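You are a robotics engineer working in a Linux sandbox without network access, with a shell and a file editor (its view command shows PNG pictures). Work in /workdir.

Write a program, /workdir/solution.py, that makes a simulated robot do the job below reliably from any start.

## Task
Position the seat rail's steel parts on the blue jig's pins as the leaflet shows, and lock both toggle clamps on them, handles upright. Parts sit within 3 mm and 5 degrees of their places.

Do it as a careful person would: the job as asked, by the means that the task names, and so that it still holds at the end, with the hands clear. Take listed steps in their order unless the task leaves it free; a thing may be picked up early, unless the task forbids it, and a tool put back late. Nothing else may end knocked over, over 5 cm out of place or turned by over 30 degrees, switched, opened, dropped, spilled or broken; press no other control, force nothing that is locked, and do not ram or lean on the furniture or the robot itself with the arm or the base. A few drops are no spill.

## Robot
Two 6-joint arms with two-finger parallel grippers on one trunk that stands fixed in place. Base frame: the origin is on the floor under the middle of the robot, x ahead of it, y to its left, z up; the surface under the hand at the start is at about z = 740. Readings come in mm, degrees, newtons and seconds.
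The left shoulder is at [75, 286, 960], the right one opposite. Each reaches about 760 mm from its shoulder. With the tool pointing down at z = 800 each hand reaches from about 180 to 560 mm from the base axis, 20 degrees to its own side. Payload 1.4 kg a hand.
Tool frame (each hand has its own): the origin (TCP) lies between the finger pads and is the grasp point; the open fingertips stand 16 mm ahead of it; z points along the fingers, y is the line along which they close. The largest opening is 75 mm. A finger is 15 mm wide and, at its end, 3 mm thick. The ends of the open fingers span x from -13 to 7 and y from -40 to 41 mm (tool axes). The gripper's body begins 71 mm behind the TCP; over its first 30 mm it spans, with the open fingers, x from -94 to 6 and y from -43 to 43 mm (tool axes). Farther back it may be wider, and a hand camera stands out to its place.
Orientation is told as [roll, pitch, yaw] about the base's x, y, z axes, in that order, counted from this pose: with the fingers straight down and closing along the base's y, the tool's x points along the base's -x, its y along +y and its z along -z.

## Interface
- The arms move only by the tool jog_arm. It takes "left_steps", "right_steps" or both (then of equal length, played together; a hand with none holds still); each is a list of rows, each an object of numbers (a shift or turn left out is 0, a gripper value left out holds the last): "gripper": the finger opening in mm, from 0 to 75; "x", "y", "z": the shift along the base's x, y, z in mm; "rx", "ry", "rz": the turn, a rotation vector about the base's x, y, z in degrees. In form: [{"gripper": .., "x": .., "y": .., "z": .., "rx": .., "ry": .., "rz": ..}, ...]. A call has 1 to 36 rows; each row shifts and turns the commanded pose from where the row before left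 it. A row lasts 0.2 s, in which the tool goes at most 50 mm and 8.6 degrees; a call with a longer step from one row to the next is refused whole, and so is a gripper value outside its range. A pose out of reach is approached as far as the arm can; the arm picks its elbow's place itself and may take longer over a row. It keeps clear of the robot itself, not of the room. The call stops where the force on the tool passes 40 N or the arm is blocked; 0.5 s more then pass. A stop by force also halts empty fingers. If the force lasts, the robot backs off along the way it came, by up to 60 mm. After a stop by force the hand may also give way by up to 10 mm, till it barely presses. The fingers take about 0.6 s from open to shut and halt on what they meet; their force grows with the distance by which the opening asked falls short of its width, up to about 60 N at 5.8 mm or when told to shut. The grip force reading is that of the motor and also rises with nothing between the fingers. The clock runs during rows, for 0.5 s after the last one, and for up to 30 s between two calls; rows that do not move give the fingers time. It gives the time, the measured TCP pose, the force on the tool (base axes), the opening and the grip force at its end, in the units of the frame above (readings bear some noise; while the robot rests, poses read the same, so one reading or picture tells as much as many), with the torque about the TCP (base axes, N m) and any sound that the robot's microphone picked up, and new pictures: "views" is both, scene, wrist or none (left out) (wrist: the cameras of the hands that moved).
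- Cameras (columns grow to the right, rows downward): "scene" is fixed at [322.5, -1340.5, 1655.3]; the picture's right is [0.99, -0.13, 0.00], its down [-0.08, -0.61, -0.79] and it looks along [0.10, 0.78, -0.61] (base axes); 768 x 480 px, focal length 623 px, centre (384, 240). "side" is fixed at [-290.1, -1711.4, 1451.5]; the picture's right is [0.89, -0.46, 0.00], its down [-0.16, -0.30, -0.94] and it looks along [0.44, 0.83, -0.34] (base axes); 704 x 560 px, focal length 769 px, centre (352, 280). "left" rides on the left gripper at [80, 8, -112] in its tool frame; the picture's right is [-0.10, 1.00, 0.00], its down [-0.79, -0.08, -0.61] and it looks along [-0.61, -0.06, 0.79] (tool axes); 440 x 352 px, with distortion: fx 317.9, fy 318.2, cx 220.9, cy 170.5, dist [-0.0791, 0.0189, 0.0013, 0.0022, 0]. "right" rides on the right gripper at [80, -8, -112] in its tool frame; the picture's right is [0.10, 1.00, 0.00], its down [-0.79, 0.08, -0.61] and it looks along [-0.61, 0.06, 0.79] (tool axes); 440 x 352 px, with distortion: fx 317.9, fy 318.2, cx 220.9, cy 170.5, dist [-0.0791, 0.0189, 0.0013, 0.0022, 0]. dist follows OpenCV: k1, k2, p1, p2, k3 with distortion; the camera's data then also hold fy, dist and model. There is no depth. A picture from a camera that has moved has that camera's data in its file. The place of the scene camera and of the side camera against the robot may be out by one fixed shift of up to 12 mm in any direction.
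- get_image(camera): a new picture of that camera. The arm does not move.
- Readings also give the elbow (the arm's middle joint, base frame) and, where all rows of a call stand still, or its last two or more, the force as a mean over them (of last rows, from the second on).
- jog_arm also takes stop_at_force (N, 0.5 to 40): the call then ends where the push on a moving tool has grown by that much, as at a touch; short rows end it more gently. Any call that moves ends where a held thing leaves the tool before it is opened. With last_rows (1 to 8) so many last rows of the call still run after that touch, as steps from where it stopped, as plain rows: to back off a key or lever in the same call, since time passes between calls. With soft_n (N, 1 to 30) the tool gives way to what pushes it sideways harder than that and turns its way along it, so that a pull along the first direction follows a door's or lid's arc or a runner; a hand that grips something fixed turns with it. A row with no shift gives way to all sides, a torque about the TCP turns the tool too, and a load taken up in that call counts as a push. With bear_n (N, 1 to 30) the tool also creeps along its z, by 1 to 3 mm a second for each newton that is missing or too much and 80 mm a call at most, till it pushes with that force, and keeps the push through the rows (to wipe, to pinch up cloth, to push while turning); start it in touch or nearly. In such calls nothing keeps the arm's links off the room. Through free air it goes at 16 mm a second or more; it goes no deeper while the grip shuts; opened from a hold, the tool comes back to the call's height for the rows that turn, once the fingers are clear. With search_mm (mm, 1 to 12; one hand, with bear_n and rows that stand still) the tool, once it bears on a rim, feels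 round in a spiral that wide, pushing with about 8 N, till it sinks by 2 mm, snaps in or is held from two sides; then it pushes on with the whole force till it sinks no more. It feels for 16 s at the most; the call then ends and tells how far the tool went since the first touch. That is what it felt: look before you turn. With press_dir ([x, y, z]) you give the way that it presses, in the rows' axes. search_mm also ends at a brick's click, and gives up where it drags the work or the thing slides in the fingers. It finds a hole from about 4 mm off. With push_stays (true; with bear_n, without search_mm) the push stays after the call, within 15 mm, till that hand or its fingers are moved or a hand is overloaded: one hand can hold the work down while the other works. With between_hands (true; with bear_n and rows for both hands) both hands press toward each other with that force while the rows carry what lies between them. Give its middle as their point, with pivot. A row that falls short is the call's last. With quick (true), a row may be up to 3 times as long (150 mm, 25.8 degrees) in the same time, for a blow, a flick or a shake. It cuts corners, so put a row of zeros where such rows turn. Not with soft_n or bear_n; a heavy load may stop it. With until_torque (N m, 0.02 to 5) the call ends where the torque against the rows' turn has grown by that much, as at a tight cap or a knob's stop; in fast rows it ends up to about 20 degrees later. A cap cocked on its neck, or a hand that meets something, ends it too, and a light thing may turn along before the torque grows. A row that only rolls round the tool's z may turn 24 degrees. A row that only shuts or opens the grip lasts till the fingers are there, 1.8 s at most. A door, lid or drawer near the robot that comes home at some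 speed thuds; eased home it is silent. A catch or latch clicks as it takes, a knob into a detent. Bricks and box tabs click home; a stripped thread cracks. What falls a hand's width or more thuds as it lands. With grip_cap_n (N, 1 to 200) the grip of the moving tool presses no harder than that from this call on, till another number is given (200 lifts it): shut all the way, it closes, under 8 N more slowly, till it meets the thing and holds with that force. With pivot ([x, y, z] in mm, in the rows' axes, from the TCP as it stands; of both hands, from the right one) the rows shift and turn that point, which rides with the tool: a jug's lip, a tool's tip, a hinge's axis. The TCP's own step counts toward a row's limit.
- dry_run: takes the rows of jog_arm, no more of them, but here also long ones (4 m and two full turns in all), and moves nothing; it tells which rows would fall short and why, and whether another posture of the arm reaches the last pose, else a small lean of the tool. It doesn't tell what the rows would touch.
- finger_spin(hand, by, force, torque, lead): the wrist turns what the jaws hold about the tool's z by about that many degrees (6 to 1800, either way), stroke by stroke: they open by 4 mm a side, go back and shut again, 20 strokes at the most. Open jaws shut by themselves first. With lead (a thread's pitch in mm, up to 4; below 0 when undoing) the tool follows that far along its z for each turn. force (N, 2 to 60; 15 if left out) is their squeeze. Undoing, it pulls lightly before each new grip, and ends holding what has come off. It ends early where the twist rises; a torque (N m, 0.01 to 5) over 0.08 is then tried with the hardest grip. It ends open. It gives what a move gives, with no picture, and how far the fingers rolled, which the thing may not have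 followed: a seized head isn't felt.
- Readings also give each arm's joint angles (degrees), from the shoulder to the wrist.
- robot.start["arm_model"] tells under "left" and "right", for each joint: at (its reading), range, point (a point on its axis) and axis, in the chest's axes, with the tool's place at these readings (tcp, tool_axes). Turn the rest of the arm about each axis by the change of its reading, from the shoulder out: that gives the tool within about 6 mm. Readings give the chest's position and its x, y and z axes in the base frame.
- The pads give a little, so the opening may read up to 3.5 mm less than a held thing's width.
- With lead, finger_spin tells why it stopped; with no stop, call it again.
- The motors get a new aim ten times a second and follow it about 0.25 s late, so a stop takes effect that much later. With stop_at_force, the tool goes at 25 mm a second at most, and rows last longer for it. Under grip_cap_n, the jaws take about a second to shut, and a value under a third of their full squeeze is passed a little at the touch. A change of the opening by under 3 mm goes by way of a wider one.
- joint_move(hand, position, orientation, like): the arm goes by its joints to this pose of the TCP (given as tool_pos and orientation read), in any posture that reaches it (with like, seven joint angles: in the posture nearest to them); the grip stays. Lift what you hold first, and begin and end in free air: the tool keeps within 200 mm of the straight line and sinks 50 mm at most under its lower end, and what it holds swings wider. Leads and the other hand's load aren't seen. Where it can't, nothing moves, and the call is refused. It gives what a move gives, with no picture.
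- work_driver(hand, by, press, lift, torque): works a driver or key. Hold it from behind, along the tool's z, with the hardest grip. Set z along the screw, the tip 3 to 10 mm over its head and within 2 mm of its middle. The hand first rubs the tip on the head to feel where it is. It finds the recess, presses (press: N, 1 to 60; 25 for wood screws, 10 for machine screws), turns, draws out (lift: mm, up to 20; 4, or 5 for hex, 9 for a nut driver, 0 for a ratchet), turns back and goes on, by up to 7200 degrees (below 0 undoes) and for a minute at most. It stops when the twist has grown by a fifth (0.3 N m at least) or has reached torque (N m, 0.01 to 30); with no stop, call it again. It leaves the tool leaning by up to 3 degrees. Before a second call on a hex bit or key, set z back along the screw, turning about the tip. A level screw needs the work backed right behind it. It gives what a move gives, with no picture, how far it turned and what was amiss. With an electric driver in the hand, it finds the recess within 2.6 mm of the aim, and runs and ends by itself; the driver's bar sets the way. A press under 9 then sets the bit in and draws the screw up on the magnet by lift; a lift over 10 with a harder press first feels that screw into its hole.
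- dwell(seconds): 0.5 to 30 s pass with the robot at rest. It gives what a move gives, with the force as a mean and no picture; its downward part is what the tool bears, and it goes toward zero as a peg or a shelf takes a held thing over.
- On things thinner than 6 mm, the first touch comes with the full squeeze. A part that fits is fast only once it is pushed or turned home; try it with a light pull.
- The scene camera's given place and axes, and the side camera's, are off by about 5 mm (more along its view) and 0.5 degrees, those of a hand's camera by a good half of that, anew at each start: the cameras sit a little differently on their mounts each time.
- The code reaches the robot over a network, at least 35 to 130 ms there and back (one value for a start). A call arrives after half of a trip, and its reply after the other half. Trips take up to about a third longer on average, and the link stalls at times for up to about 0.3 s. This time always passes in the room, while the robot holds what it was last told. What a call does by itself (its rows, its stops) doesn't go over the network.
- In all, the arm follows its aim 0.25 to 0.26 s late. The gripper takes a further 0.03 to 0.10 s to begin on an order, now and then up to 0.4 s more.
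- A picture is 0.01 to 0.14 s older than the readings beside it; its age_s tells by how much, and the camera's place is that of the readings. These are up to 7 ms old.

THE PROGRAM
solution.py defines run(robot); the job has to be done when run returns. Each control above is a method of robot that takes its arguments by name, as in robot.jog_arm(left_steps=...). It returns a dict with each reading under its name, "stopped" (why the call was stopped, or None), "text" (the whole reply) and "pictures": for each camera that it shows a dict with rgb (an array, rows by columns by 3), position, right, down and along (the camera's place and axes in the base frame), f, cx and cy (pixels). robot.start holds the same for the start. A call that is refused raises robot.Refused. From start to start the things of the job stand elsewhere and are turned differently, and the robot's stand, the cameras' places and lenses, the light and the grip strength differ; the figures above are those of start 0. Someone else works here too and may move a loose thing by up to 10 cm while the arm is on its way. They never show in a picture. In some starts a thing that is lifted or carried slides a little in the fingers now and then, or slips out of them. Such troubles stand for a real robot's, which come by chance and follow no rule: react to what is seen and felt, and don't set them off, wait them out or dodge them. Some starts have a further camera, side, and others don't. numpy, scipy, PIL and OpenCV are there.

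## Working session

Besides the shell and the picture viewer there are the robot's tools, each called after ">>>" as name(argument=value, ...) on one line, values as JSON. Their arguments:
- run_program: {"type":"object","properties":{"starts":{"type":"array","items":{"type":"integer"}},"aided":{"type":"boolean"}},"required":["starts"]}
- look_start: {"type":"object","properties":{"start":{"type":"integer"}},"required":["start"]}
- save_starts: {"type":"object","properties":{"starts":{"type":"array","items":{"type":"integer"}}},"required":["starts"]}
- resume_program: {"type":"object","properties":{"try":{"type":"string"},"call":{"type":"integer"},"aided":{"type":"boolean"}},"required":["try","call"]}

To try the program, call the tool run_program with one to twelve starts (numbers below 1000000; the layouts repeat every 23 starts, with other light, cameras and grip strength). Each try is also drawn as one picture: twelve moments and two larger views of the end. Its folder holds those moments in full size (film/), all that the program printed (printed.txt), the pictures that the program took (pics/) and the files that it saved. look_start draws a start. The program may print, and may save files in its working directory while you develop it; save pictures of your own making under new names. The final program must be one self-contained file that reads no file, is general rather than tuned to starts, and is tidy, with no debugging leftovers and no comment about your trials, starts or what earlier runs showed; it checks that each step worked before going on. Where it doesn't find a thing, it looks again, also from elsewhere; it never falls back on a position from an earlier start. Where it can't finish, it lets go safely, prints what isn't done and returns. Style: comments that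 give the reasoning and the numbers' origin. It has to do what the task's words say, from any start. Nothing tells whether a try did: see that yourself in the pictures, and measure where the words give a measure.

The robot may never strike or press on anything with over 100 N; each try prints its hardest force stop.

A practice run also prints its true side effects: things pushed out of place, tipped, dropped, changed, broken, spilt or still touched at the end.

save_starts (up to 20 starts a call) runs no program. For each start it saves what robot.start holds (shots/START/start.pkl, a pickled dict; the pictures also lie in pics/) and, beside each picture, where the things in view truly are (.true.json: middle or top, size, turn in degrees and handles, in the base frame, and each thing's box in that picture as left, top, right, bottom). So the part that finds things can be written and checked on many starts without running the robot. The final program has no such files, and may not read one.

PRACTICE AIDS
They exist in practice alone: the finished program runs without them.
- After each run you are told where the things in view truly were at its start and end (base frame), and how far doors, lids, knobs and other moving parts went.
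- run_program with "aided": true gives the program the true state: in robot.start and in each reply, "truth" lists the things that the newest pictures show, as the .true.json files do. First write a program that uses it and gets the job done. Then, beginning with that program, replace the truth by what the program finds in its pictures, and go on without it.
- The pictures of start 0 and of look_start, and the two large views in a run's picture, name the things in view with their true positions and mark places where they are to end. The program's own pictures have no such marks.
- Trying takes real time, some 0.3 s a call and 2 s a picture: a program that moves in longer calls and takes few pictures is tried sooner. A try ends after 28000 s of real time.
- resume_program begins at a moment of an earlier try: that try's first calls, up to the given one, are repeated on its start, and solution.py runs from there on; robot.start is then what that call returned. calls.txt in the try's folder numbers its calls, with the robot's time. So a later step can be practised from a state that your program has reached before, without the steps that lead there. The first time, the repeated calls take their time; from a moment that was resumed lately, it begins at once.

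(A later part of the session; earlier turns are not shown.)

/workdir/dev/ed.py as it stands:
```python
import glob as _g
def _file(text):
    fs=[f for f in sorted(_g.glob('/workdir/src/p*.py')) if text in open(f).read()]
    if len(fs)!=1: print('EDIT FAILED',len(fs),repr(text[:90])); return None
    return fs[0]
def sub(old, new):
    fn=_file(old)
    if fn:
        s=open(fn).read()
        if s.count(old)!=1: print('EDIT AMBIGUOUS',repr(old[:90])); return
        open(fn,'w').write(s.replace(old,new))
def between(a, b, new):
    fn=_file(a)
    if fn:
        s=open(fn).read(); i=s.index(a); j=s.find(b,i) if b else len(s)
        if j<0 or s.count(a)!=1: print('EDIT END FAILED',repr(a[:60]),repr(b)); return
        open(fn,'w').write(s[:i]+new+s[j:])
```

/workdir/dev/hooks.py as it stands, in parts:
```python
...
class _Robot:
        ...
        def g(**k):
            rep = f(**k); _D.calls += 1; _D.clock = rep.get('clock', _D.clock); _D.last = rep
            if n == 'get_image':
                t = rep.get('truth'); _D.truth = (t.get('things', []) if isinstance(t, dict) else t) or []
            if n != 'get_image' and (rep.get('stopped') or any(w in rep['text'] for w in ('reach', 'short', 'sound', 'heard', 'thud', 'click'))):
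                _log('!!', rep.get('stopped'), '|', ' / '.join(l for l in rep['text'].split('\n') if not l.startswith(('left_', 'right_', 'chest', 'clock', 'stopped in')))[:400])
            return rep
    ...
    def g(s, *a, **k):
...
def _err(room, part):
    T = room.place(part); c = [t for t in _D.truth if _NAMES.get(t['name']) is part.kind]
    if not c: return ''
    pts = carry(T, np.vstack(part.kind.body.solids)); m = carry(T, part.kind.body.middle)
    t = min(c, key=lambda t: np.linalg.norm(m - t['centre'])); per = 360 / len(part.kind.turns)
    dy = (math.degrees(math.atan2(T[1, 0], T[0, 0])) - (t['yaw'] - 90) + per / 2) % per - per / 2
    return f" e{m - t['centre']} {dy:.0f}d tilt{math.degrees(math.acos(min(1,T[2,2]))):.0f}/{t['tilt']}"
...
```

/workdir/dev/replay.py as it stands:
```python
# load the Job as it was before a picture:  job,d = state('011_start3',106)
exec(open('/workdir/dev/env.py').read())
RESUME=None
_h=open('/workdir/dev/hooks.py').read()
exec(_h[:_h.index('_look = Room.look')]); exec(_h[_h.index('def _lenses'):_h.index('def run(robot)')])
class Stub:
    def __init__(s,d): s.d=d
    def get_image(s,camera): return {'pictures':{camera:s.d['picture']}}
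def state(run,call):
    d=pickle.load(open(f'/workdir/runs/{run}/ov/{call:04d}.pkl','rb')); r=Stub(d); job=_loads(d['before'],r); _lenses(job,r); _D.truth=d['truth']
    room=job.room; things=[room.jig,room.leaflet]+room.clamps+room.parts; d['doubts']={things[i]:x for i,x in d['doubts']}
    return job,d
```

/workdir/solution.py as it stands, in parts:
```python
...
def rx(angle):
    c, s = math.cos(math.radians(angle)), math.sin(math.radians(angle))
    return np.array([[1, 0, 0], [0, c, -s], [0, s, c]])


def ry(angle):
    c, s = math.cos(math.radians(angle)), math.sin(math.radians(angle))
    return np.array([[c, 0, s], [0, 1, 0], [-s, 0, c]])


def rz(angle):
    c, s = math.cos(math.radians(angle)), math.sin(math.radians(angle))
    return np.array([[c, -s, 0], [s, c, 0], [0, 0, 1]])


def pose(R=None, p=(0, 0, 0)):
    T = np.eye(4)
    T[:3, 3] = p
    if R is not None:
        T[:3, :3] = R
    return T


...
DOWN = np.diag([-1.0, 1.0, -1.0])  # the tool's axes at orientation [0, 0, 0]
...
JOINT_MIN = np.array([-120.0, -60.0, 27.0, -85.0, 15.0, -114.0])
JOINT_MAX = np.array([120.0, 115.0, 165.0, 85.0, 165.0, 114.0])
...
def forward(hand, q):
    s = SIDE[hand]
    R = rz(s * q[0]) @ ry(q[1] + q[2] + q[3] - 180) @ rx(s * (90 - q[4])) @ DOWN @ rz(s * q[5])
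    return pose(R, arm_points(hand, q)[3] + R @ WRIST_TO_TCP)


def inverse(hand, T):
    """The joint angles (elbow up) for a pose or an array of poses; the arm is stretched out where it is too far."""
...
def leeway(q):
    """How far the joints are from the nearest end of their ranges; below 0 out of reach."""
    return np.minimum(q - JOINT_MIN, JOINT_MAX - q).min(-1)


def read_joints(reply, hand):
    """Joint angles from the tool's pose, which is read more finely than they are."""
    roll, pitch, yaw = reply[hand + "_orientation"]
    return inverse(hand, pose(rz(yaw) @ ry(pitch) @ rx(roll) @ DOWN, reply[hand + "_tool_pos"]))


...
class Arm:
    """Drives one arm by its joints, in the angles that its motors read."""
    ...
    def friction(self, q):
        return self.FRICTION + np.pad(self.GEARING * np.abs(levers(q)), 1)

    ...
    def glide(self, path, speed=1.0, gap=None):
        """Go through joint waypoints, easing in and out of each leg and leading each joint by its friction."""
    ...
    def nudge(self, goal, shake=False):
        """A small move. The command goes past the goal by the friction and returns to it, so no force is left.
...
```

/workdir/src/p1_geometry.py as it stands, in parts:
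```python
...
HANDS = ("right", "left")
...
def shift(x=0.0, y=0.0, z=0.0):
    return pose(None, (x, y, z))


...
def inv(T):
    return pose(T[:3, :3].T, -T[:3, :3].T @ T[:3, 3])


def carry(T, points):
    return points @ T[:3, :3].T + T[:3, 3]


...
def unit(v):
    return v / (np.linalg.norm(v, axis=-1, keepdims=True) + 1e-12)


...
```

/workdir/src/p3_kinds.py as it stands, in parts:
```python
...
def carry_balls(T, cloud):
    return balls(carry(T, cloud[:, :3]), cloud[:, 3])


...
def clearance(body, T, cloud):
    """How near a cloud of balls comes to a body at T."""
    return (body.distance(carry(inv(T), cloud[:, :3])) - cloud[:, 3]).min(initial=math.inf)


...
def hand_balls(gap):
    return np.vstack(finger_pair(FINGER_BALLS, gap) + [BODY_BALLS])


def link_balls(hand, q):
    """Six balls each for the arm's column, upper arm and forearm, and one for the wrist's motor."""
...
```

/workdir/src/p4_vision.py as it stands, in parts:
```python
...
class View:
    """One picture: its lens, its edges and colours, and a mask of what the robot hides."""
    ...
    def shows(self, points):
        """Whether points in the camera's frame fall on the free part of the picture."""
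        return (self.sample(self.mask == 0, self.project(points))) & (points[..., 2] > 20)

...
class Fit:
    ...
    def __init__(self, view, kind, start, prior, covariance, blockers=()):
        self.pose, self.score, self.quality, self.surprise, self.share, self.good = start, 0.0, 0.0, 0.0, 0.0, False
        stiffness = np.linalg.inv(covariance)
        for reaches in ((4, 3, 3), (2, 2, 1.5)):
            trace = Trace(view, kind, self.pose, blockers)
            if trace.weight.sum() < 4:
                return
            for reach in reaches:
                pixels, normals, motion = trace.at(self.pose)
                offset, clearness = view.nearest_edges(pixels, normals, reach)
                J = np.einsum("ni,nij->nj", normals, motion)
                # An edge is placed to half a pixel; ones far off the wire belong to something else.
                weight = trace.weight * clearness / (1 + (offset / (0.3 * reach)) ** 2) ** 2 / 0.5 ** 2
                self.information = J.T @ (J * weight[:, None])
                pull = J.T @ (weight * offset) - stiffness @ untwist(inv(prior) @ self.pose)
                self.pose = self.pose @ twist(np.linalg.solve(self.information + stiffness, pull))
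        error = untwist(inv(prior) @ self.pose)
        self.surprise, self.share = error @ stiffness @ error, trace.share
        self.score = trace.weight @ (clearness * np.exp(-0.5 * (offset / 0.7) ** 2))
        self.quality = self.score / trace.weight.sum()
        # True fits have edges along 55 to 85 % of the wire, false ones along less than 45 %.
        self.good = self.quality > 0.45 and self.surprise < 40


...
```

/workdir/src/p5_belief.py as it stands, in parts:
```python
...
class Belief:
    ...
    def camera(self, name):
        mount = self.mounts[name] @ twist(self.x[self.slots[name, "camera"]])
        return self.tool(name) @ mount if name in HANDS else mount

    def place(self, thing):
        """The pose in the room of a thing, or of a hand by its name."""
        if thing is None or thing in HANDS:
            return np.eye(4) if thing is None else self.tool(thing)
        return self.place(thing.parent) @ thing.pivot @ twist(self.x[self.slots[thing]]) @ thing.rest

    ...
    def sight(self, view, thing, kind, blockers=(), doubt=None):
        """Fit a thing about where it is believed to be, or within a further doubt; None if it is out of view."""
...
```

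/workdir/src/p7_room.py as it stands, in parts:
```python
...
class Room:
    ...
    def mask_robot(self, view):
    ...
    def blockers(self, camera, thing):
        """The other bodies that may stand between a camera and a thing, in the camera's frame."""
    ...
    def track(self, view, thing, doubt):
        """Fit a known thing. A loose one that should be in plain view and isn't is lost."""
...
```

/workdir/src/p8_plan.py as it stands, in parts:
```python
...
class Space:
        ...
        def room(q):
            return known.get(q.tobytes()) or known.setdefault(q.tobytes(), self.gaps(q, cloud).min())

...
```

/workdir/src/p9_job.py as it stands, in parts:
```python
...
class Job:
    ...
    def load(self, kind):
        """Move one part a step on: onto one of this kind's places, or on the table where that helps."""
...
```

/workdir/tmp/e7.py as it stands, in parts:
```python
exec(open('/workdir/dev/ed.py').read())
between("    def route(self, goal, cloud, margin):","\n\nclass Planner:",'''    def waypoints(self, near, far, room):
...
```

```bash
cd /workdir; cat > tmp/a2.py <<'E'
import pickle,glob,sys,numpy as np
np.set_printoptions(precision=2,suppress=True,linewidth=170)
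L=[e for f in glob.glob(f'runs/{sys.argv[1]}_start*/log.pkl') for e in pickle.load(open(f,'rb'))]
for post in sorted({e['post'] for e in L}):
    for v in sorted({e['v'] for e in L}):
        E=[e for e in L if e['post']==post and e['v']==v]; ok=[e for e in E if not e['stop']]
        dq=np.array([e['q']-e['goal'] for e in ok]); dp=np.array([e['dp'] for e in ok])
        if len(ok): print(post,v,'stops',len(E)-len(ok),'dp mean',dp.mean(0),'sd',dp.std(0),'| q234 mean',dq.mean(0)[1:4],'sd',dq.std(0)[1:4])
        else: print(post,v,'all stop')
E
python3 tmp/a2.py 024
```

```text
0 F stops 0 dp mean [-0.83 -0.02 -2.07] sd [0.73 0.41 0.67] | q234 mean [ 0.3  -0.03  0.06] sd [0.11 0.25 0.18]
0 G stops 0 dp mean [-1.65  0.09 -3.56] sd [0.97 0.31 0.81] | q234 mean [0.44 0.08 0.02] sd [0.11 0.28 0.15]
0 L stops 0 dp mean [-0.86  0.04 -2.19] sd [0.77 0.3  0.89] | q234 mean [0.29 0.02 0.01] sd [0.16 0.32 0.21]
0 M stops 0 dp mean [-1.25  0.02 -2.55] sd [0.65 0.49 1.19] | q234 mean [ 0.29  0.1  -0.01] sd [0.2  0.21 0.12]
0 O stops 0 dp mean [-0.9   0.11 -1.87] sd [0.67 0.36 0.99] | q234 mean [0.24 0.02 0.03] sd [0.11 0.19 0.12]
0 S stops 0 dp mean [-1.3   0.03 -2.87] sd [0.59 0.27 1.15] | q234 mean [0.35 0.07 0.01] sd [0.21 0.23 0.14]
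1 F stops 0 dp mean [-1.05 -0.2  -3.42] sd [0.8  0.48 1.46] | q234 mean [ 0.5  -0.14  0.14] sd [0.38 0.67 0.4 ]
1 G stops 0 dp mean [-1.39 -0.19 -3.97] sd [1.44 0.49 1.89] | q234 mean [ 0.49 -0.    0.08] sd [0.33 0.76 0.38]
1 L stops 0 dp mean [-0.57  0.19 -3.01] sd [1.19 0.42 1.3 ] | q234 mean [ 0.43 -0.12  0.04] sd [0.3  0.75 0.41]
1 M stops 0 dp mean [-0.11  0.07 -1.67] sd [1.22 0.51 1.89] | q234 mean [ 0.48 -0.51  0.34] sd [0.34 0.67 0.35]
1 O stops 0 dp mean [-1.24 -0.1  -4.4 ] sd [0.83 0.42 1.15] | q234 mean [ 0.53  0.02 -0.  ] sd [0.37 0.55 0.29]
1 S stops 0 dp mean [-0.85  0.03 -3.16] sd [1.33 0.21 1.41] | q234 mean [ 0.44 -0.1   0.08] sd [0.43 0.84 0.42]
2 F stops 0 dp mean [-0.53 -0.13 -1.83] sd [0.72 0.35 1.77] | q234 mean [ 0.27 -0.11  0.1 ] sd [0.17 0.59 0.39]
2 G stops 0 dp mean [-0.73 -0.22 -2.74] sd [1.09 0.42 3.03] | q234 mean [ 0.43 -0.22  0.18] sd [0.26 0.63 0.42]
2 L stops 0 dp mean [-0.96  0.09 -3.4 ] sd [0.91 0.54 2.35] | q234 mean [ 0.34  0.09 -0.04] sd [0.23 0.56 0.35]
2 M stops 0 dp mean [-0.11 -0.02 -1.53] sd [1.01 0.55 2.04] | q234 mean [ 0.41 -0.46  0.28] sd [0.28 0.74 0.42]
2 O stops 0 dp mean [-1.12  0.   -3.69] sd [0.79 0.53 1.76] | q234 mean [ 0.42 -0.    0.05] sd [0.23 0.62 0.38]
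2 S stops 0 dp mean [-0.86  0.11 -2.55] sd [1.19 0.62 2.51] | q234 mean [ 0.31 -0.04  0.08] sd [0.25 0.83 0.49]
3 F stops 0 dp mean [-0.14 -0.48 -0.16] sd [1.48 0.37 3.86] | q234 mean [ 0.31 -0.59  0.44] sd [0.22 0.66 0.31]
3 G stops 0 dp mean [-0.37 -0.72 -0.79] sd [2.22 0.16 5.18] | q234 mean [ 0.25 -0.34  0.29] sd [0.27 1.14 0.55]
3 L stops 0 dp mean [-0.95 -0.62 -2.5 ] sd [1.29 0.4  2.69] | q234 mean [ 0.36 -0.21  0.25] sd [0.51 1.07 0.57]
3 M stops 0 dp mean [-1.06 -0.47 -1.79] sd [1.74 0.43 4.32] | q234 mean [ 0.29 -0.22  0.32] sd [0.34 1.01 0.6 ]
3 O stops 0 dp mean [-0.91 -0.41 -3.89] sd [1.29 0.39 2.86] | q234 mean [ 0.68 -0.52  0.38] sd [0.25 0.91 0.48]
3 S stops 0 dp mean [-0.91 -0.43 -2.37] sd [1.91 0.4  3.32] | q234 mean [ 0.34 -0.18  0.22] sd [0.23 0.85 0.44]
4 F stops 0 dp mean [ 0.   -0.84 -1.65] sd [1.9  0.43 5.2 ] | q234 mean [ 0.82 -1.32  0.79] sd [0.81 1.74 0.91]
4 G stops 0 dp mean [-1.17 -0.81 -3.49] sd [2.64 0.39 6.01] | q234 mean [ 0.67 -0.66  0.55] sd [0.7  1.74 0.8 ]
4 L stops 0 dp mean [-1.77 -1.   -5.46] sd [1.5  0.44 2.77] | q234 mean [ 0.75 -0.45  0.47] sd [0.71 1.5  0.83]
4 M stops 0 dp mean [-2.01 -1.04 -3.5 ] sd [2.78 0.41 7.02] | q234 mean [ 0.46 -0.29  0.52] sd [0.51 2.05 1.02]
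4 O stops 0 dp mean [-1.51 -1.13 -4.  ] sd [2.13 0.53 4.27] | q234 mean [ 0.72 -0.68  0.61] sd [0.82 1.74 0.87]
4 S stops 0 dp mean [-1.04 -1.05 -0.31] sd [2.79 0.67 6.42] | q234 mean [ 0.52 -1.06  0.95] sd [0.49 1.9  0.86]
```

```bash
cd /workdir; cat > tmp/a3.py <<'E'
import pickle,glob,sys,numpy as np
np.set_printoptions(precision=1,suppress=True,linewidth=200)
for f in glob.glob(f'runs/{sys.argv[1]}_start*/log.pkl'):
  L=pickle.load(open(f,'rb'))
  for post in (0,1,3,4):
    E=[e for e in L if e['post']==post]
    d=np.array([e['q']-e['goal'] for e in E]); s=np.array([e['q0']-e['goal'] for e in E]); g=np.array([e['goal'] for e in E]); g-=g.mean(0)
    print(post,'q3 err',d[:,2])
    print('   z',np.array([e['dp'][2] for e in E]))
    X=np.c_[np.ones(len(E)),s[:,2],g[:,2]]; c=np.linalg.lstsq(X,d[:,2],rcond=None)[0]; print('   fit on (1, start offset, goal)',np.round(c,2).tolist(),'res',round((d[:,2]-X@c).std(),2))
E
python3 tmp/a3.py 024; grep -o '"[a-z_ ]*": ' start0/pics/000_right.json | tr '\n' ' '; head -c 600 start0/pics/000_right.json
```

```text
0 q3 err [-0.2  0.3  0.2 -0.3  0.1 -0.3 -0.   0.4  0.4  0.3  0.4 -0.2 -0.3 -0.2  0.   0.2 -0.2  0.3  0.1  0.  -0.5 -0.  -0.3 -0.1 -0.1 -0.4 -0.5 -0.1 -0.5 -0.3]
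   z [-0.1 -2.2 -3.7 -2.7 -2.9 -2.4 -2.  -4.7 -2.4 -2.1 -1.9 -2.4 -0.9 -0.9 -1.7  0.2 -1.7 -3.7 -1.3 -3.1 -0.4 -2.6 -2.2 -3.3 -1.3 -4.5 -1.6 -3.2 -0.5 -2.8]
   fit on (1, start offset, goal) [-0.05, 0.14, 0.02] res 0.26
1 q3 err [-0.1 -0.6 -1.  -1.2 -0.7 -1.  -0.7 -1.2 -1.2 -1.3 -1.6 -1.  -0.8 -1.  -0.9 -1.4 -0.6 -1.  -0.6 -1.1 -0.6 -0.9 -0.4 -0.3 -0.2 -0.3 -0.1 -0.5 -0.  -0. ]
   z [-4.6 -3.6 -2.3 -2.  -5.2 -0.9 -7.3 -3.2 -1.5 -2.4 -1.  -2.6 -3.7 -3.9 -2.9  1.3 -4.5 -3.3 -3.8 -1.2 -0.4 -0.7 -4.8 -4.8 -4.8 -1.8 -4.1 -5.  -4.6 -6.1]
   fit on (1, start offset, goal) [-0.49, 0.32, 0.24] res 0.37
3 q3 err [-1.5 -1.1 -2.1 -0.8 -1.4 -0.3 -0.8 -0.4 -1.2  0.6 -0.6 -0.3 -0.3 -1.6 -1.5 -0.9 -0.6 -1.4 -2.2 -0.1  0.9 -0.5 -1.8 -2.6 -0.9 -1.   0.7 -2.2 -0.  -1.5]
   z [-1.3 -2.4 -4.5 -1.4  4.6 -6.3 -0.7 -3.6 -0.8 -3.5  1.3 -0.1 -6.4  4.2 -0.4  3.3 -2.   5.7 -0.1 -1.3 -7.3  3.2  6.8  9.2 -3.1 -0.  -2.2  0.  -6.8  1.8]
   fit on (1, start offset, goal) [-0.92, -0.01, -0.02] res 0.86
4 q3 err [-0.1 -3.  -2.3  0.5 -2.5  0.4 -2.1 -1.2 -1.3 -4.9 -1.8 -0.2 -4.1 -3.4 -2.  -2.1 -3.6 -3.1 -2.7 -4.  -1.  -1.8 -3.1 -2.  -0.6 -1.8 -1.3 -0.7 -2.3 -3.3]
   z [ -4.1   7.8  -3.1 -11.9   8.2  -9.1   0.5  -3.1  -6.4  12.1  -6.7 -14.8  -3.5   8.4  -9.4   1.3   1.2   4.2  -5.9   7.   -6.2   0.2  -2.2  -3.   -4.4  -0.4   0.5  -0.8  -7.6   0.1]
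   fit on (1, start offset, goal) [-2.23, -0.08, 0.33] res 1.29
0 q3 err [ 0.3  0.2  0.1  0.1  0.1  0.6  0.3  0.1  0.   0.2  0.   0.2 -0.  -0.   0.2  0.1 -0.   0.1 -0.1  0.2 -0.3 -0.   0.1  0.2  0.2  0.1  0.4  0.5  0.   0.3]
   z [-1.8 -2.3 -1.7 -2.7 -2.2 -4.2 -3.3 -2.2 -2.  -1.8 -2.3 -3.8 -3.4 -3.3 -2.9 -4.4 -1.9 -5.2 -1.9 -1.8 -3.1 -2.2 -3.1 -3.9 -2.8 -3.7 -2.5 -4.  -2.  -3.8]
   fit on (1, start offset, goal) [0.15, -0.05, -0.08] res 0.17
1 q3 err [ 0.3  0.2  0.2 -0.6  0.5  0.9  0.5  0.1  0.4  0.1  0.   0.1  0.5  0.8  0.6  0.6  0.1  0.7  0.6  1.2  1.1  0.4  0.6  1.   0.7  0.8  0.3 -0.3  0.6  0.6]
   z [-4.4 -5.7 -4.2 -0.  -4.4 -7.8 -5.  -0.7 -2.3 -0.1 -2.  -2.7 -3.7 -3.9 -3.8 -3.4 -1.5 -4.1 -2.9 -3.9 -4.7 -3.8 -3.4 -4.6 -3.8 -3.7 -4.  -0.5 -2.6 -2.8]
   fit on (1, start offset, goal) [0.47, -0.01, -0.03] res 0.4
3 q3 err [ 0.6 -0.1 -0.3 -0.1 -0.2  1.   0.7  0.9  0.7  1.2 -1.1  0.7 -0.9  0.9 -0.2 -0.8  0.2  1.2  0.6 -0.4 -0.4  1.3 -0.5 -0.5 -0.5  1.   1.2  0.1  0.3  0.3]
   z [ -8.   -0.9   2.8  -1.1  -1.1  -6.1  -5.2  -4.9  -4.4  -6.2   0.8  -5.8  -1.   -8.7  -1.6   1.1  -5.2  -6.6  -8.   -1.   -1.9 -11.8   0.3  -0.3  -5.   -5.1  -4.7  -1.5  -0.3   0.6]
   fit on (1, start offset, goal) [0.23, -0.02, 0.04] res 0.69
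4 q3 err [-0.3 -0.9 -1.4  0.2 -2.4  0.8  0.5  1.3 -0.1  0.8  0.1 -0.5  0.6  0.2  2.2  1.3 -0.1 -1.4  0.   0.1  1.7  2.4  0.6  0.4  2.1  2.   1.   1.5  1.9  2.5]
   z [ -2.5   2.4  -5.  -10.    4.9  -7.1  -4.2  -7.1  -4.3  -1.    2.3  -1.9  -9.8  -9.7  -9.2  -5.9  -4.9   5.3   4.6  -0.1  -4.7 -11.4  -5.3  -0.  -10.9  -8.5  -6.8  -7.7  -6.4  -8.6]
   fit on (1, start offset, goal) [0.4, 0.39, 0.51] res 1.08
"position":  "right":  "down":  "along":  "f":  "cx":  "cy":  "fy":  "dist":  "model":  "age_s":  {"position": [229.6, -254.0, 1119.0], "right": [-0.1022, 0.9947, 0.0103], "down": [0.787, 0.0746, 0.6124], "along": [0.6083, 0.0707, -0.7906], "f": 317.9, "cx": 220.9, "cy": 170.5, "fy": 318.2, "dist": [-0.0791, 0.0189, 0.0013, 0.0022, 0], "model": "radial", "age_s": 0.046}
```

```bash
cd /workdir; cat > tmp/exp3.py <<'E'

import pickle, time
np.set_printoptions(precision=2,suppress=True,linewidth=170)
def run(robot):
    rng=np.random.default_rng(int(abs(robot.start['left_tool_pos'][0])*10)); log=[]
    hand='left'; arm=Arm(robot,hand); trace=[]
    def jm(c):
        T=forward(hand,c); R=T[:3,:3]@DOWN
        o=np.degrees([math.atan2(R[2,1],R[2,2]),-math.asin(R[2,0]),math.atan2(R[1,0],R[0,0])])
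        r=robot.joint_move(hand=hand,position=T[:3,3].tolist(),orientation=o.tolist())
        arm.q=read_joints(r,hand); arm.aim=np.array(c); trace.append((np.array(c),arm.q.copy(),r['clock'],r['left_joint angles'],r['left_wrist_force']))
    arm.glide([inverse(hand,pose(DOWN,(330,330,930)))])
    for post,q in enumerate(([-3,47,75,50,90,0],[-3,57,52,62,90,0],[-3,65,35,60,90,0],[-3,68,30,55,90,0])):
        q=np.array(q,float); arm.glide([q],0.5)
        for k in range(24):
            v='PQRO'[k%4]; trace=[]
            goal=q+rng.uniform(-1,1,6)*(0.4,0.6,1,1,.5,.5); q0=arm.q.copy(); fr=arm.friction(goal); stop=None
            try:
                if v=='P': jm(goal+np.clip((goal-q0)/0.2,-1,1)*fr); jm(goal)
                if v=='Q':
                    for i,s in enumerate(np.linspace(1.4,0.6,7)): jm(goal+fr*s*(-1)**i*np.array([1,1,-1,1,1,1]))
                    jm(goal)
                if v=='R':
                    lead=0.85*fr
                    for i in range(5):
                        e=goal-arm.q; way=np.sign(e)*(np.abs(e)>0.08); c=goal+way*lead; jm(c)
                        lead=np.clip(lead+way*(goal-arm.q)+0.05*(way*(goal-arm.q)>0.08),0.3*fr,2*fr)
                    jm(goal)
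                if v=='O': arm.nudge(goal,shake=True)
            except Exception as e: stop=str(e)[:100]; print(stop)
            log.append(dict(v=v,post=post,goal=goal,q=arm.q.copy(),q0=q0,stop=stop,trace=trace,fr=fr,dp=forward(hand,arm.q)[:3,3]-forward(hand,goal)[:3,3]))
            pickle.dump(log,open('log.pkl','wb'))
E
cat src/p1*.py src/p6*.py tmp/exp3.py > solution.py
```

```text
(no output)
```

>>> run_program(starts=[2,25])

```text
start 2: the program ran to its end; ended at 460 s after 413 calls; force stops 0; side effects: none; picture: runs/025_start2/film.png
truly, at the start (base frame, mm): deep rail channel middle [291.0, 80.0, 753.0], turned 88.0 degrees; shallow closing panel middle [349.0, -655.0, 748.0], turned 72.0 degrees; dark bulkhead middle [251.0, -299.0, 751.0], turned 103.0 degrees; weld nut middle [237.0, -179.0, 745.0], turned 101.0 degrees; seat bracket middle [590.0, 73.0, 759.0], turned 156.0 degrees; dark bulkhead middle [297.0, -145.0, 751.0], turned -110.0 degrees; weld nut middle [525.0, -211.0, 745.0], turned -125.0 degrees; seat bracket middle [525.0, -531.0, 759.0], turned -110.0 degrees; belt bracket middle [280.0, -416.0, 757.0], turned 150.0 degrees; yellow toggle clamp arm middle [432.0, -409.0, 891.0], turned to 88.0 degrees (shut -3.0, open 91.0); red toggle clamp arm middle [432.0, -91.0, 891.0], turned to 88.0 degrees (shut -3.0, open 91.0); red toggle clamp middle [432.0, -27.0, 851.0], turned to 88.0 degrees (shut 0.0, open 88.0); yellow toggle clamp middle [432.0, -473.0, 851.0], turned to 88.0 degrees (shut 0.0, open 88.0); leaflet middle [724.0, -230.0, 873.0], turned -84.0 degrees
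truly, at the end (base frame, mm): deep rail channel middle [291.0, 80.0, 753.0], turned 88.0 degrees; shallow closing panel middle [349.0, -655.0, 748.0], turned 72.0 degrees; dark bulkhead middle [251.0, -299.0, 751.0], turned 103.0 degrees; weld nut middle [237.0, -179.0, 745.0], turned 101.0 degrees; seat bracket middle [590.0, 73.0, 759.0], turned 156.0 degrees; dark bulkhead middle [297.0, -145.0, 751.0], turned -110.0 degrees; weld nut middle [525.0, -211.0, 745.0], turned -125.0 degrees; seat bracket middle [525.0, -531.0, 759.0], turned -110.0 degrees; belt bracket middle [280.0, -416.0, 757.0], turned 150.0 degrees; yellow toggle clamp arm middle [432.0, -409.0, 891.0], turned to 88.0 degrees (shut -3.0, open 91.0); red toggle clamp arm middle [432.0, -91.0, 891.0], turned to 88.0 degrees (shut -3.0, open 91.0); yellow toggle clamp middle [432.0, -473.0, 851.0], turned to 88.0 degrees (shut 0.0, open 88.0); red toggle clamp middle [432.0, -27.0, 851.0], turned to 88.0 degrees (shut 0.0, open 88.0); leaflet middle [724.0, -230.0, 873.0], turned -84.0 degrees
truly, parts that move: yellow toggle clamp arm turns from -3 (shut) to 91 (open) degrees: 88 at the start, 88 to 88 on the way, 88 at the end; red toggle clamp arm turns from -3 (shut) to 91 (open) degrees: 88 at the start, 88 to 88 on the way, 88 at the end; red toggle clamp turns from 0 (shut) to 88 (open) degrees: 88 at the start, 88 to 88 on the way, 88 at the end; yellow toggle clamp turns from 0 (shut) to 88 (open) degrees: 88 at the start, 88 to 88 on the way, 88 at the end

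start 25: the program ran to its end; ended at 450 s after 413 calls; force stops 0; side effects: none; picture: runs/025_start25/film.png
truly, at the start (base frame, mm): deep rail channel middle [290.0, 80.0, 753.0], turned 88.0 degrees; shallow closing panel middle [349.0, -655.0, 748.0], turned 72.0 degrees; dark bulkhead middle [251.0, -299.0, 751.0], turned 103.0 degrees; weld nut middle [237.0, -179.0, 745.0], turned 101.0 degrees; seat bracket middle [590.0, 73.0, 759.0], turned 156.0 degrees; dark bulkhead middle [297.0, -145.0, 751.0], turned -110.0 degrees; weld nut middle [525.0, -211.0, 745.0], turned -125.0 degrees; seat bracket middle [525.0, -530.0, 759.0], turned -110.0 degrees; belt bracket middle [280.0, -416.0, 757.0], turned 150.0 degrees; yellow toggle clamp arm middle [432.0, -409.0, 891.0], turned to 88.0 degrees (shut -3.0, open 91.0); red toggle clamp arm middle [432.0, -90.0, 891.0], turned to 88.0 degrees (shut -3.0, open 91.0); yellow toggle clamp middle [432.0, -473.0, 851.0], turned to 88.0 degrees (shut 0.0, open 88.0); red toggle clamp middle [432.0, -27.0, 851.0], turned to 88.0 degrees (shut 0.0, open 88.0)
truly, at the end (base frame, mm): deep rail channel middle [290.0, 80.0, 753.0], turned 88.0 degrees; shallow closing panel middle [349.0, -655.0, 748.0], turned 72.0 degrees; dark bulkhead middle [251.0, -299.0, 751.0], turned 103.0 degrees; weld nut middle [237.0, -179.0, 745.0], turned 101.0 degrees; seat bracket middle [590.0, 73.0, 759.0], turned 156.0 degrees; dark bulkhead middle [297.0, -145.0, 751.0], turned -110.0 degrees; weld nut middle [525.0, -211.0, 745.0], turned -125.0 degrees; seat bracket middle [525.0, -530.0, 759.0], turned -110.0 degrees; belt bracket middle [280.0, -416.0, 757.0], turned 150.0 degrees;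 yellow toggle clamp arm middle [432.0, -409.0, 891.0], turned to 88.0 degrees (shut -3.0, open 91.0); red toggle clamp arm middle [432.0, -90.0, 891.0], turned to 88.0 degrees (shut -3.0, open 91.0); yellow toggle clamp middle [432.0, -473.0, 851.0], turned to 88.0 degrees (shut 0.0, open 88.0); red toggle clamp middle [432.0, -27.0, 851.0], turned to 88.0 degrees (shut 0.0, open 88.0)
truly, parts that move: yellow toggle clamp arm turns from -3 (shut) to 91 (open) degrees: 88 at the start, 88 to 88 on the way, 88 at the end; red toggle clamp arm turns from -3 (shut) to 91 (open) degrees: 88 at the start, 88 to 88 on the way, 88 at the end; yellow toggle clamp turns from 0 (shut) to 88 (open) degrees: 88 at the start, 88 to 88 on the way, 88 at the end; red toggle clamp turns from 0 (shut) to 88 (open) degrees: 88 at the start, 88 to 88 on the way, 88 at the end
```

```bash
cd /workdir; python3 tmp/a2.py 025
```

```text
0 O stops 0 dp mean [-1.24  0.28 -1.82] sd [0.39 0.28 0.58] | q234 mean [0.19 0.1  0.03] sd [0.12 0.17 0.12]
0 P stops 0 dp mean [-0.67  0.1  -1.1 ] sd [1.27 0.66 1.3 ] | q234 mean [ 0.16 -0.    0.07] sd [0.18 0.25 0.18]
0 Q stops 0 dp mean [-1.4   0.04 -2.02] sd [0.58 0.25 0.84] | q234 mean [0.25 0.06 0.1 ] sd [0.08 0.19 0.13]
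0 R stops 0 dp mean [-0.6  -0.1  -1.14] sd [1.34 0.41 1.33] | q234 mean [ 0.08  0.13 -0.08] sd [0.1  0.19 0.22]
1 O stops 0 dp mean [-1.17  0.26 -2.31] sd [0.62 0.46 1.12] | q234 mean [0.25 0.06 0.08] sd [0.17 0.38 0.26]
1 P stops 0 dp mean [-0.85  0.08 -1.92] sd [1.84 0.46 2.54] | q234 mean [ 0.17  0.12 -0.03] sd [0.29 0.44 0.29]
1 Q stops 0 dp mean [-1.21 -0.03 -2.34] sd [0.78 0.32 1.32] | q234 mean [0.26 0.07 0.08] sd [0.11 0.23 0.16]
1 R stops 0 dp mean [-0.81 -0.08 -2.41] sd [1.43 0.5  2.25] | q234 mean [ 0.25  0.08 -0.02] sd [0.17 0.32 0.18]
2 O stops 0 dp mean [-2.15 -0.32 -5.49] sd [1.03 0.53 3.25] | q234 mean [ 0.31  0.54 -0.14] sd [0.32 0.42 0.21]
2 P stops 0 dp mean [-0.97  0.09 -1.97] sd [1.27 0.63 1.75] | q234 mean [0.2  0.01 0.12] sd [0.18 0.43 0.25]
2 Q stops 0 dp mean [-0.88 -0.07 -1.88] sd [0.54 0.27 1.28] | q234 mean [ 0.25 -0.11  0.19] sd [0.17 0.32 0.18]
2 R stops 0 dp mean [0.08 0.01 0.27] sd [1.77 0.63 3.86] | q234 mean [ 0.02 -0.1   0.06] sd [0.34 0.81 0.39]
3 O stops 0 dp mean [-1.93  0.15 -4.96] sd [1.86 0.36 5.19] | q234 mean [ 0.15  0.68 -0.22] sd [0.3  0.76 0.32]
3 P stops 0 dp mean [-0.78 -0.02 -2.83] sd [2.82 0.61 5.16] | q234 mean [ 0.29 -0.02  0.06] sd [0.37 1.02 0.31]
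3 Q stops 0 dp mean [-0.29  0.17 -1.64] sd [1.07 0.27 2.95] | q234 mean [ 0.39 -0.46  0.29] sd [0.27 0.52 0.25]
3 R stops 0 dp mean [-1.38  0.03 -2.61] sd [2.45 0.35 5.6 ] | q234 mean [-0.04  0.58 -0.18] sd [0.66 0.87 0.61]
```

```bash
cd /workdir; cat > tmp/a4.py <<'E'
import pickle,glob,sys,numpy as np
np.set_printoptions(precision=2,suppress=True,linewidth=200)
L=pickle.load(open('runs/025_start2/log.pkl','rb'))
for post in (1,3):
  for v in 'QR':
    e=[e for e in L if e['post']==post and e['v']==v][1]; print(post,v,'fr',e['fr'],'q0',e['q0']-e['goal'])
    for c,q,t,j,F in e['trace']: print('   cmd',c-e['goal'],'q',q-e['goal'],t,np.delete(j,2)[1:4]-e['goal'][1:4],F)
for post in range(4):
    d=np.array([np.delete(j,2)-q for e in L if e['post']==post for c,q,t,j,F in e['trace']]); print(post,d.mean(0),d.std(0))
E
python3 tmp/a4.py
```

```text
1 Q fr [0.38 1.67 0.96 0.64 0.63 0.73] q0 [-0.69  1.39 -0.29  0.15  0.15  0.29]
   cmd [ 0.53  2.34 -1.34  0.9   0.88  1.02] q [ 0.17  1.38 -0.19  0.16  0.17  0.44] 142.4 [ 1.41 -0.12  0.17] [-4.1, -1.3, -1.0]
   cmd [-0.48 -2.12  1.22 -0.81 -0.8  -0.92] q [-0.08  0.03  0.53  0.09 -0.02 -0.2 ] 143.3 [-0.09  0.68 -0.03] [5.2, -0.8, -0.2]
   cmd [ 0.43  1.9  -1.09  0.72  0.71  0.83] q [0.27 0.31 0.12 0.03 0.27 0.35] 144.2 [ 0.31  0.08 -0.03] [-5.7, -0.4, -0.8]
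   cmd [-0.38 -1.67  0.96 -0.64 -0.63 -0.73] q [-0.08  0.36  0.09  0.    0.13  0.1 ] 145.1 [ 0.41  0.08 -0.03] [5.6, 0.4, 0.1]
   cmd [ 0.33  1.45 -0.83  0.55  0.55  0.63] q [ 0.19  0.32  0.3  -0.07  0.22  0.07] 145.9 [ 0.31  0.28 -0.03] [-1.3, 0.2, 0.1]
   cmd [-0.28 -1.23  0.7  -0.47 -0.46 -0.54] q [-0.07  0.25  0.27 -0.07  0.1  -0.1 ] 146.8 [ 0.21  0.38 -0.13] [3.5, -0.2, 0.6]
   cmd [ 0.23  1.   -0.58  0.38  0.38  0.44] q [ 0.17  0.35  0.35 -0.05  0.24  0.15] 147.7 [ 0.31  0.38 -0.13] [-3.4, -0.9, -0.8]
   cmd [0. 0. 0. 0. 0. 0.] q [ 0.    0.35  0.3  -0.1   0.12  0.08] 148.5 [ 0.31  0.38 -0.13] [-2.5, 0.3, -1.1]
1 R fr [0.38 1.68 0.96 0.64 0.63 0.73] q0 [ 0.76  0.23  0.46  0.46  0.83 -0.08]
   cmd [-0.32 -1.43 -0.82 -0.55 -0.54  0.  ] q [-0.06  0.06  0.14  0.05  0.35  0.  ] 149.3 [0.08 0.04 0.12] [-1.1, -0.7, -1.7]
   cmd [ 0.    0.   -1.01  0.   -0.93  0.  ] q [-0.06  0.12 -0.23 -0.05 -0.35 -0.  ] 150.2 [ 0.18 -0.26 -0.08] [-1.3, 0.2, -0.9]
   cmd [ 0.   -1.48  0.77  0.    0.58  0.  ] q [-0.05  0.05 -0.15 -0.06 -0.27 -0.09] 151.1 [ 0.08 -0.26 -0.08] [5.7, 0.1, -0.2]
   cmd [0.   0.   0.97 0.   0.9  0.62] q [-0.01  0.3  -0.28  0.12  0.09  0.25] 151.9 [ 0.18 -0.06  0.02] [1.7, 0.6, 0.5]
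   cmd [ 0.   -1.53  1.3  -0.6  -0.81 -0.37] q [ 0.03  0.08  0.66 -0.09 -0.13  0.19] 152.8 [ 0.08  0.64 -0.08] [4.6, 1.1, 0.3]
   cmd [0. 0. 0. 0. 0. 0.] q [-0.01  0.22  0.37 -0.04 -0.02  0.24] 153.6 [ 0.18  0.44 -0.08] [-3.5, -0.6, -0.9]
3 Q fr [0.38 1.8  1.02 0.71 0.63 0.73] q0 [ 0.08  1.75 -2.69  0.52 -0.33  0.2 ]
   cmd [ 0.53  2.52 -1.43  1.    0.88  1.02] q [ 0.29  1.99 -2.01  0.89  0.34  0.57] 369.6 [ 1.78 -1.54  0.65] [-1.8, 0.8, 0.1]
   cmd [-0.48 -2.28  1.29 -0.9  -0.8  -0.92] q [-0.17  0.17  0.5   0.41 -0.09 -0.11] 370.4 [0.08 0.76 0.25] [2.9, -0.4, -0.3]
   cmd [ 0.43  2.04 -1.15  0.81  0.71  0.83] q [0.13 0.14 0.19 0.14 0.24 0.16] 371.3 [0.18 0.06 0.25] [-6.1, 0.0, 0.0]
   cmd [-0.38 -1.8   1.02 -0.71 -0.63 -0.73] q [-0.2   0.01  1.28 -0.31 -0.05 -0.23] 372.2 [-0.02  1.26 -0.25] [5.2, -0.4, 1.0]
   cmd [ 0.33  1.56 -0.88  0.62  0.55  0.63] q [ 0.15 -0.26  1.41 -0.68  0.22 -0.09] 373.1 [-0.02  0.86 -0.35] [-4.1, 0.2, -0.3]
   cmd [-0.28 -1.32  0.75 -0.52 -0.46 -0.54] q [-0.15 -0.19  1.05 -0.48  0.02 -0.09] 373.9 [-0.02  0.86 -0.35] [0.9, -0.4, -1.2]
   cmd [ 0.23  1.08 -0.61  0.43  0.38  0.44] q [ 0.14 -0.04  0.96 -0.44  0.2   0.07] 374.8 [-0.02  0.86 -0.35] [-3.5, 1.1, -0.7]
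   cmd [0. 0. 0. 0. 0. 0.] q [-0.03  0.1  -0.08  0.06  0.02  0.1 ] 375.7 [-0.02  0.16 -0.05] [0.4, -0.3, -0.2]
3 R fr [0.38 1.8  1.02 0.71 0.63 0.73] q0 [ 0.21 -0.38  0.77 -0.52  0.29 -0.35]
   cmd [-0.32  1.53 -0.86  0.61 -0.54  0.62] q [ 0.07 -0.19  0.12 -0.26  0.3   0.06] 376.5 [-0.11  0.01 -0.13] [-2.4, 0.6, 0.4]
   cmd [ 0.    1.77 -1.04  0.92 -0.89  0.  ] q [ 0.1   0.4  -0.62  0.39 -0.19  0.09] 377.4 [ 0.19 -0.29  0.17] [-4.7, 0.1, 0.2]
   cmd [-0.39 -1.38  0.42 -0.53  0.7  -0.56] q [-0.12  0.21 -1.99  1.05 -0.03 -0.02] 378.2 [ 0.09 -1.69  0.87] [-5.1, -0.2, 0.3]
   cmd [ 0.27 -1.64  2.03 -1.42  0.    0.  ] q [ 0.15 -0.25  1.42 -0.6  -0.1  -0.14] 379.1 [-0.41  1.71 -0.73] [4.3, 0.1, -0.3]
   cmd [-0.13  1.38 -0.62  0.83  0.73  0.54] q [-0.08 -0.22  1.32 -0.54  0.03 -0.07] 379.9 [-0.31  1.51 -0.63] [-4.9, -0.9, -0.8]
   cmd [0. 0. 0. 0. 0. 0.] q [-0.04 -0.47  0.38 -0.25 -0.09 -0.13] 380.8 [-0.31  0.11 -0.13] [-2.4, -0.1, -0.3]
0 [ 0.   -0.    0.01 -0.   -0.    0.  ] [0.03 0.05 0.07 0.06 0.04 0.04]
1 [ 0.   -0.    0.01 -0.   -0.   -0.  ] [0.03 0.06 0.1  0.08 0.05 0.04]
2 [-0.01 -0.    0.01 -0.01 -0.   -0.  ] [0.03 0.09 0.18 0.12 0.05 0.04]
3 [-0.   -0.02  0.04 -0.01 -0.   -0.  ] [0.03 0.13 0.27 0.16 0.05 0.04]
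```

```bash
cd /workdir; cat > tmp/e8.py <<'E'
exec(open('/workdir/dev/ed.py').read())
sub('''        self.score = trace.weight @ (clearness * np.exp(-0.5 * (offset / 0.7) ** 2))
        self.quality = self.score / trace.weight.sum()
''','''        hits, crosswise = clearness * np.exp(-0.5 * (offset / 0.7) ** 2), trace.weight * unit(J[:, 1]) ** 2
        self.score = trace.weight @ hits
        self.quality = self.score / trace.weight.sum()
        self.along = crosswise @ hits / (crosswise.sum() + 1e-9)
''')
E
python3 tmp/e8.py; cat > tmp/v1.py <<'E'
exec(open('/workdir/dev/replay.py').read())
import sys,glob,random
random.seed(int(sys.argv[1])); out=[]
fs=[f for f in sorted(glob.glob('/workdir/runs/019_start*/ov/0*.pkl')) if int(f[-8:-4])<300]; random.shuffle(fs); t0=time.time()
for f in fs:
    if time.time()-t0>200: break
    job,d=state(f.split('/')[3],int(f[-8:-4])); room=job.room; b=job.belief
    if d['camera'] not in HANDS: continue
    view=View(d['camera'],d['picture']); room.mask_robot(view)
    if room.jig.known: room.track(view,room.jig,None)
    for p in room.parts:
        if p.known and p.kind in (PANEL,CHANNEL) and p not in room.loaded:
            pts=carry(inv(b.camera(view.camera))@room.place(p),p.kind.skin)
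            if view.shows(pts).mean()<0.1: continue
            bl=room.blockers(view.camera,p); fit=b.sight(view,p,p.kind,bl); st='held' if p.parent in HANDS else 'jig' if p.parent else 'loose'
            if not fit or fit.quality==0: continue
            e=_err(room,p); rest=p.rest; fl=[]
            for s in (-60,-45,25,45,90):
                p.rest=rest@shift(y=s); g=b.sight(view,p,p.kind,bl); fl.append((round(g.quality,2),round(g.along,2)) if g and g.quality else None)
            out.append((p.kind.name,st,round(fit.share,1),round(np.linalg.norm(pts.mean(0))),round(fit.quality,2),round(fit.along,2),fl,f[-24:-4],e))
pickle.dump(out,open(f'/workdir/tmp/v1_{sys.argv[1]}.pkl','wb'))
E
(OMP_NUM_THREADS=1 python3 tmp/v1.py 1 & OMP_NUM_THREADS=1 python3 tmp/v1.py 2; wait); cat > tmp/v2.py <<'E'
import pickle,numpy as np
np.set_printoptions(precision=2,suppress=True,linewidth=200)
O={o[7]+o[0]:o for k in (1,2) for o in pickle.load(open(f'/workdir/tmp/v1_{k}.pkl','rb'))}.values()
for kind in ('channel','panel'):
  for st in ('loose','held','jig'):
    for lo,hi in ((0,.25),(.25,.55),(.55,2)):
      S=[o for o in O if o[:2]==(kind,st) and lo<o[2]<hi and o[4]>.45]
      if not S: continue
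      F=np.array([x[1] for o in S for x in o[6] if x and x[0]>.45])
      print(kind,st,lo,len(S),'true',np.percentile([o[5] for o in S],[0,5,25,50]),'false',len(F),np.percentile(F,[50,75,95,100]) if len(F) else '')
for o in sorted(O,key=lambda o:o[5])[:14]:
    if o[2]>.25: print(*o[:6],o[7],o[8])
E
python3 tmp/v2.py
```

```text
channel loose 0 2 true [0.79 0.79 0.79 0.8 ] false 4 [0.3  0.4  0.58 0.63]
channel loose 0.25 16 true [0.54 0.71 0.81 0.84] false 69 [0.19 0.4  0.6  0.67]
channel loose 0.55 31 true [0.74 0.8  0.88 0.91] false 140 [0.18 0.4  0.56 0.66]
channel held 0.25 31 true [0.61 0.65 0.71 0.76] false 140 [0.38 0.53 0.62 0.66]
channel jig 0.55 7 true [0.91 0.91 0.91 0.92] false 35 [0.22 0.3  0.38 0.38]
panel loose 0 26 true [0.65 0.67 0.74 0.8 ] false 22 [0.23 0.35 0.5  0.89]
panel loose 0.25 10 true [0.73 0.74 0.77 0.8 ] false 27 [0.15 0.2  0.32 0.37]
panel loose 0.55 50 true [0.51 0.56 0.64 0.71] false 221 [0.12 0.19 0.4  0.52]
panel held 0.25 11 true [0.38 0.39 0.44 0.49] false 53 [0.15 0.25 0.36 0.41]
panel jig 0.55 3 true [0.8  0.8  0.81 0.81] false 15 [0.11 0.16 0.25 0.25]
panel held 0.4 146 0.62 0.38 /019_start16/ov/0253  e[6.4 4.  0.2] 1d tilt0/2
panel held 0.5 144 0.66 0.39 /019_start11/ov/0223  e[6.4 2.7 0.8] 0d tilt1/2
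panel held 0.5 144 0.65 0.44 /019_start11/ov/0207  e[9.7 1.9 0.7] 1d tilt0/0
panel held 0.5 144 0.66 0.44 /019_start11/ov/0213  e[6.2 2.8 0.3] 0d tilt0/3
panel held 0.4 146 0.62 0.46 /019_start16/ov/0256  e[ 6.5  2.9 -0.6] 0d tilt0/1
panel held 0.5 144 0.62 0.49 /019_start11/ov/0228  e[6.4 2.8 0.7] 0d tilt0/2
panel held 0.5 146 0.6 0.51 /019_start17/ov/0246  e[-4.3 -3.5 -0. ] 0d tilt0/1
panel held 0.5 147 0.71 0.51 /019_start14/ov/0189  e[-8.9  1.5  0.6] 0d tilt0/1
panel loose 0.7 178 0.77 0.51 /019_start10/ov/0260  e[-2.2  0.4 -0.2] 0d tilt0/0
channel loose 0.3 1079 0.76 0.54 s/019_start8/ov/0026  e[-15.4   1.8  -0.3] 0d tilt0/0
panel held 0.5 147 0.69 0.54 /019_start14/ov/0193  e[-9.1  2.8  0.3] 0d tilt0/1
panel loose 0.7 177 0.79 0.55 /019_start10/ov/0208  e[-2.5 -0.1 -0.5] -0d tilt0/0
panel loose 0.7 177 0.78 0.56 /019_start10/ov/0244  e[-2.3  0.6 -0.3] -0d tilt0/0
panel loose 0.7 174 0.79 0.57 /019_start10/ov/0275  e[-1.6  0.1 -0.4] 0d tilt0/0
```

```bash
cd /workdir; cat > tmp/exp4.py <<'E'

import pickle, time
def run(robot):
    rng=np.random.default_rng(1); log=[]; hand='right'; arm=Arm(robot,hand); T0=forward(hand,arm.q)
    def row(A,B):
        v=np.r_[B[:3,3]-A[:3,3],np.degrees(cv2.Rodrigues((B@inv(A))[:3,:3])[0].ravel())]
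        return dict(zip(("x","y","z","rx","ry","rz"),map(float,v)))
    while len(log)<450:
        T=pose(rz(rng.uniform(0,360))@ry(-rng.uniform(-30,50))@rx(rng.normal(0,5))@DOWN,(rng.uniform(170,340),rng.uniform(-620,150),rng.uniform(750,800) if len(log)%3 else rng.uniform(800,1000)))
        q=inverse(hand,T)
        if leeway(q)<2: continue
        cloud=np.vstack([carry_balls(T,hand_balls(60)),link_balls(hand,q)[12:]]); own=link_balls(hand,q)[:12]
        g=clearance(SHELF,np.eye(4),cloud); g2=(cdist(cloud[:-7,:3],own[:,:3])-own[:,3]-cloud[:-7,3:]).min()
        if not -6<min(g,g2)<30: continue
        # by way of the joints' own path to a pose farther out
        q1=inverse(hand,shift(70,0,10)@T).clip(JOINT_MIN,JOINT_MAX); qa=arm.q.copy(); qa[[0,5]]=q1[[0,5]]
        P=[T0]+[forward(hand,arm.q+(qa-arm.q)*k/3) for k in (1,2,3)]+[forward(hand,(qa+q1)/2),forward(hand,q1),T]
        try: t=robot.dry_run(right_steps=[row(A,B) for A,B in zip(P,P[1:])])['text']
        except robot.Refused as e: t='refused '+str(e)
        log.append((T,q,g,g2,t))
    pickle.dump(log,open('log.pkl','wb'))
E
cat src/p1*.py src/p2*.py src/p3*.py src/p6*.py tmp/exp4.py > solution.py
```

```text
(no output)
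```

>>> run_program(starts=[2])

```text
start 2: the program ran to its end; ended at 61 s after 450 calls; force stops 0; side effects: none; picture: runs/026_start2/film.png
truly, at the start (base frame, mm): deep rail channel middle [291.0, 80.0, 753.0], turned 88.0 degrees; shallow closing panel middle [349.0, -655.0, 748.0], turned 72.0 degrees; dark bulkhead middle [251.0, -299.0, 751.0], turned 103.0 degrees; weld nut middle [237.0, -179.0, 745.0], turned 101.0 degrees; seat bracket middle [590.0, 73.0, 759.0], turned 156.0 degrees; dark bulkhead middle [297.0, -145.0, 751.0], turned -110.0 degrees; weld nut middle [525.0, -211.0, 745.0], turned -125.0 degrees; seat bracket middle [525.0, -531.0, 759.0], turned -110.0 degrees; belt bracket middle [280.0, -416.0, 757.0], turned 150.0 degrees; yellow toggle clamp arm middle [432.0, -409.0, 891.0], turned to 88.0 degrees (shut -3.0, open 91.0); red toggle clamp arm middle [432.0, -91.0, 891.0], turned to 88.0 degrees (shut -3.0, open 91.0); red toggle clamp middle [432.0, -27.0, 851.0], turned to 88.0 degrees (shut 0.0, open 88.0); yellow toggle clamp middle [432.0, -473.0, 851.0], turned to 88.0 degrees (shut 0.0, open 88.0); leaflet middle [724.0, -230.0, 873.0], turned -84.0 degrees
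truly, at the end (base frame, mm): deep rail channel middle [291.0, 80.0, 753.0], turned 88.0 degrees; shallow closing panel middle [349.0, -655.0, 748.0], turned 72.0 degrees; dark bulkhead middle [251.0, -299.0, 751.0], turned 103.0 degrees; weld nut middle [237.0, -179.0, 745.0], turned 101.0 degrees; seat bracket middle [590.0, 73.0, 759.0], turned 156.0 degrees; dark bulkhead middle [297.0, -145.0, 751.0], turned -110.0 degrees; weld nut middle [525.0, -211.0, 745.0], turned -125.0 degrees; seat bracket middle [525.0, -531.0, 759.0], turned -110.0 degrees; belt bracket middle [280.0, -416.0, 757.0], turned 150.0 degrees; yellow toggle clamp arm middle [432.0, -409.0, 891.0], turned to 88.0 degrees (shut -3.0, open 91.0); red toggle clamp arm middle [432.0, -91.0, 891.0], turned to 88.0 degrees (shut -3.0, open 91.0); red toggle clamp middle [432.0, -27.0, 851.0], turned to 88.0 degrees (shut 0.0, open 88.0); yellow toggle clamp middle [432.0, -473.0, 851.0], turned to 88.0 degrees (shut 0.0, open 88.0); leaflet middle [724.0, -230.0, 873.0], turned -84.0 degrees
truly, parts that move: yellow toggle clamp arm turns from -3 (shut) to 91 (open) degrees: 88 at the start, 88 to 88 on the way, 88 at the end; red toggle clamp arm turns from -3 (shut) to 91 (open) degrees: 88 at the start, 88 to 88 on the way, 88 at the end; red toggle clamp turns from 0 (shut) to 88 (open) degrees: 88 at the start, 88 to 88 on the way, 88 at the end; yellow toggle clamp turns from 0 (shut) to 88 (open) degrees: 88 at the start, 88 to 88 on the way, 88 at the end
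```

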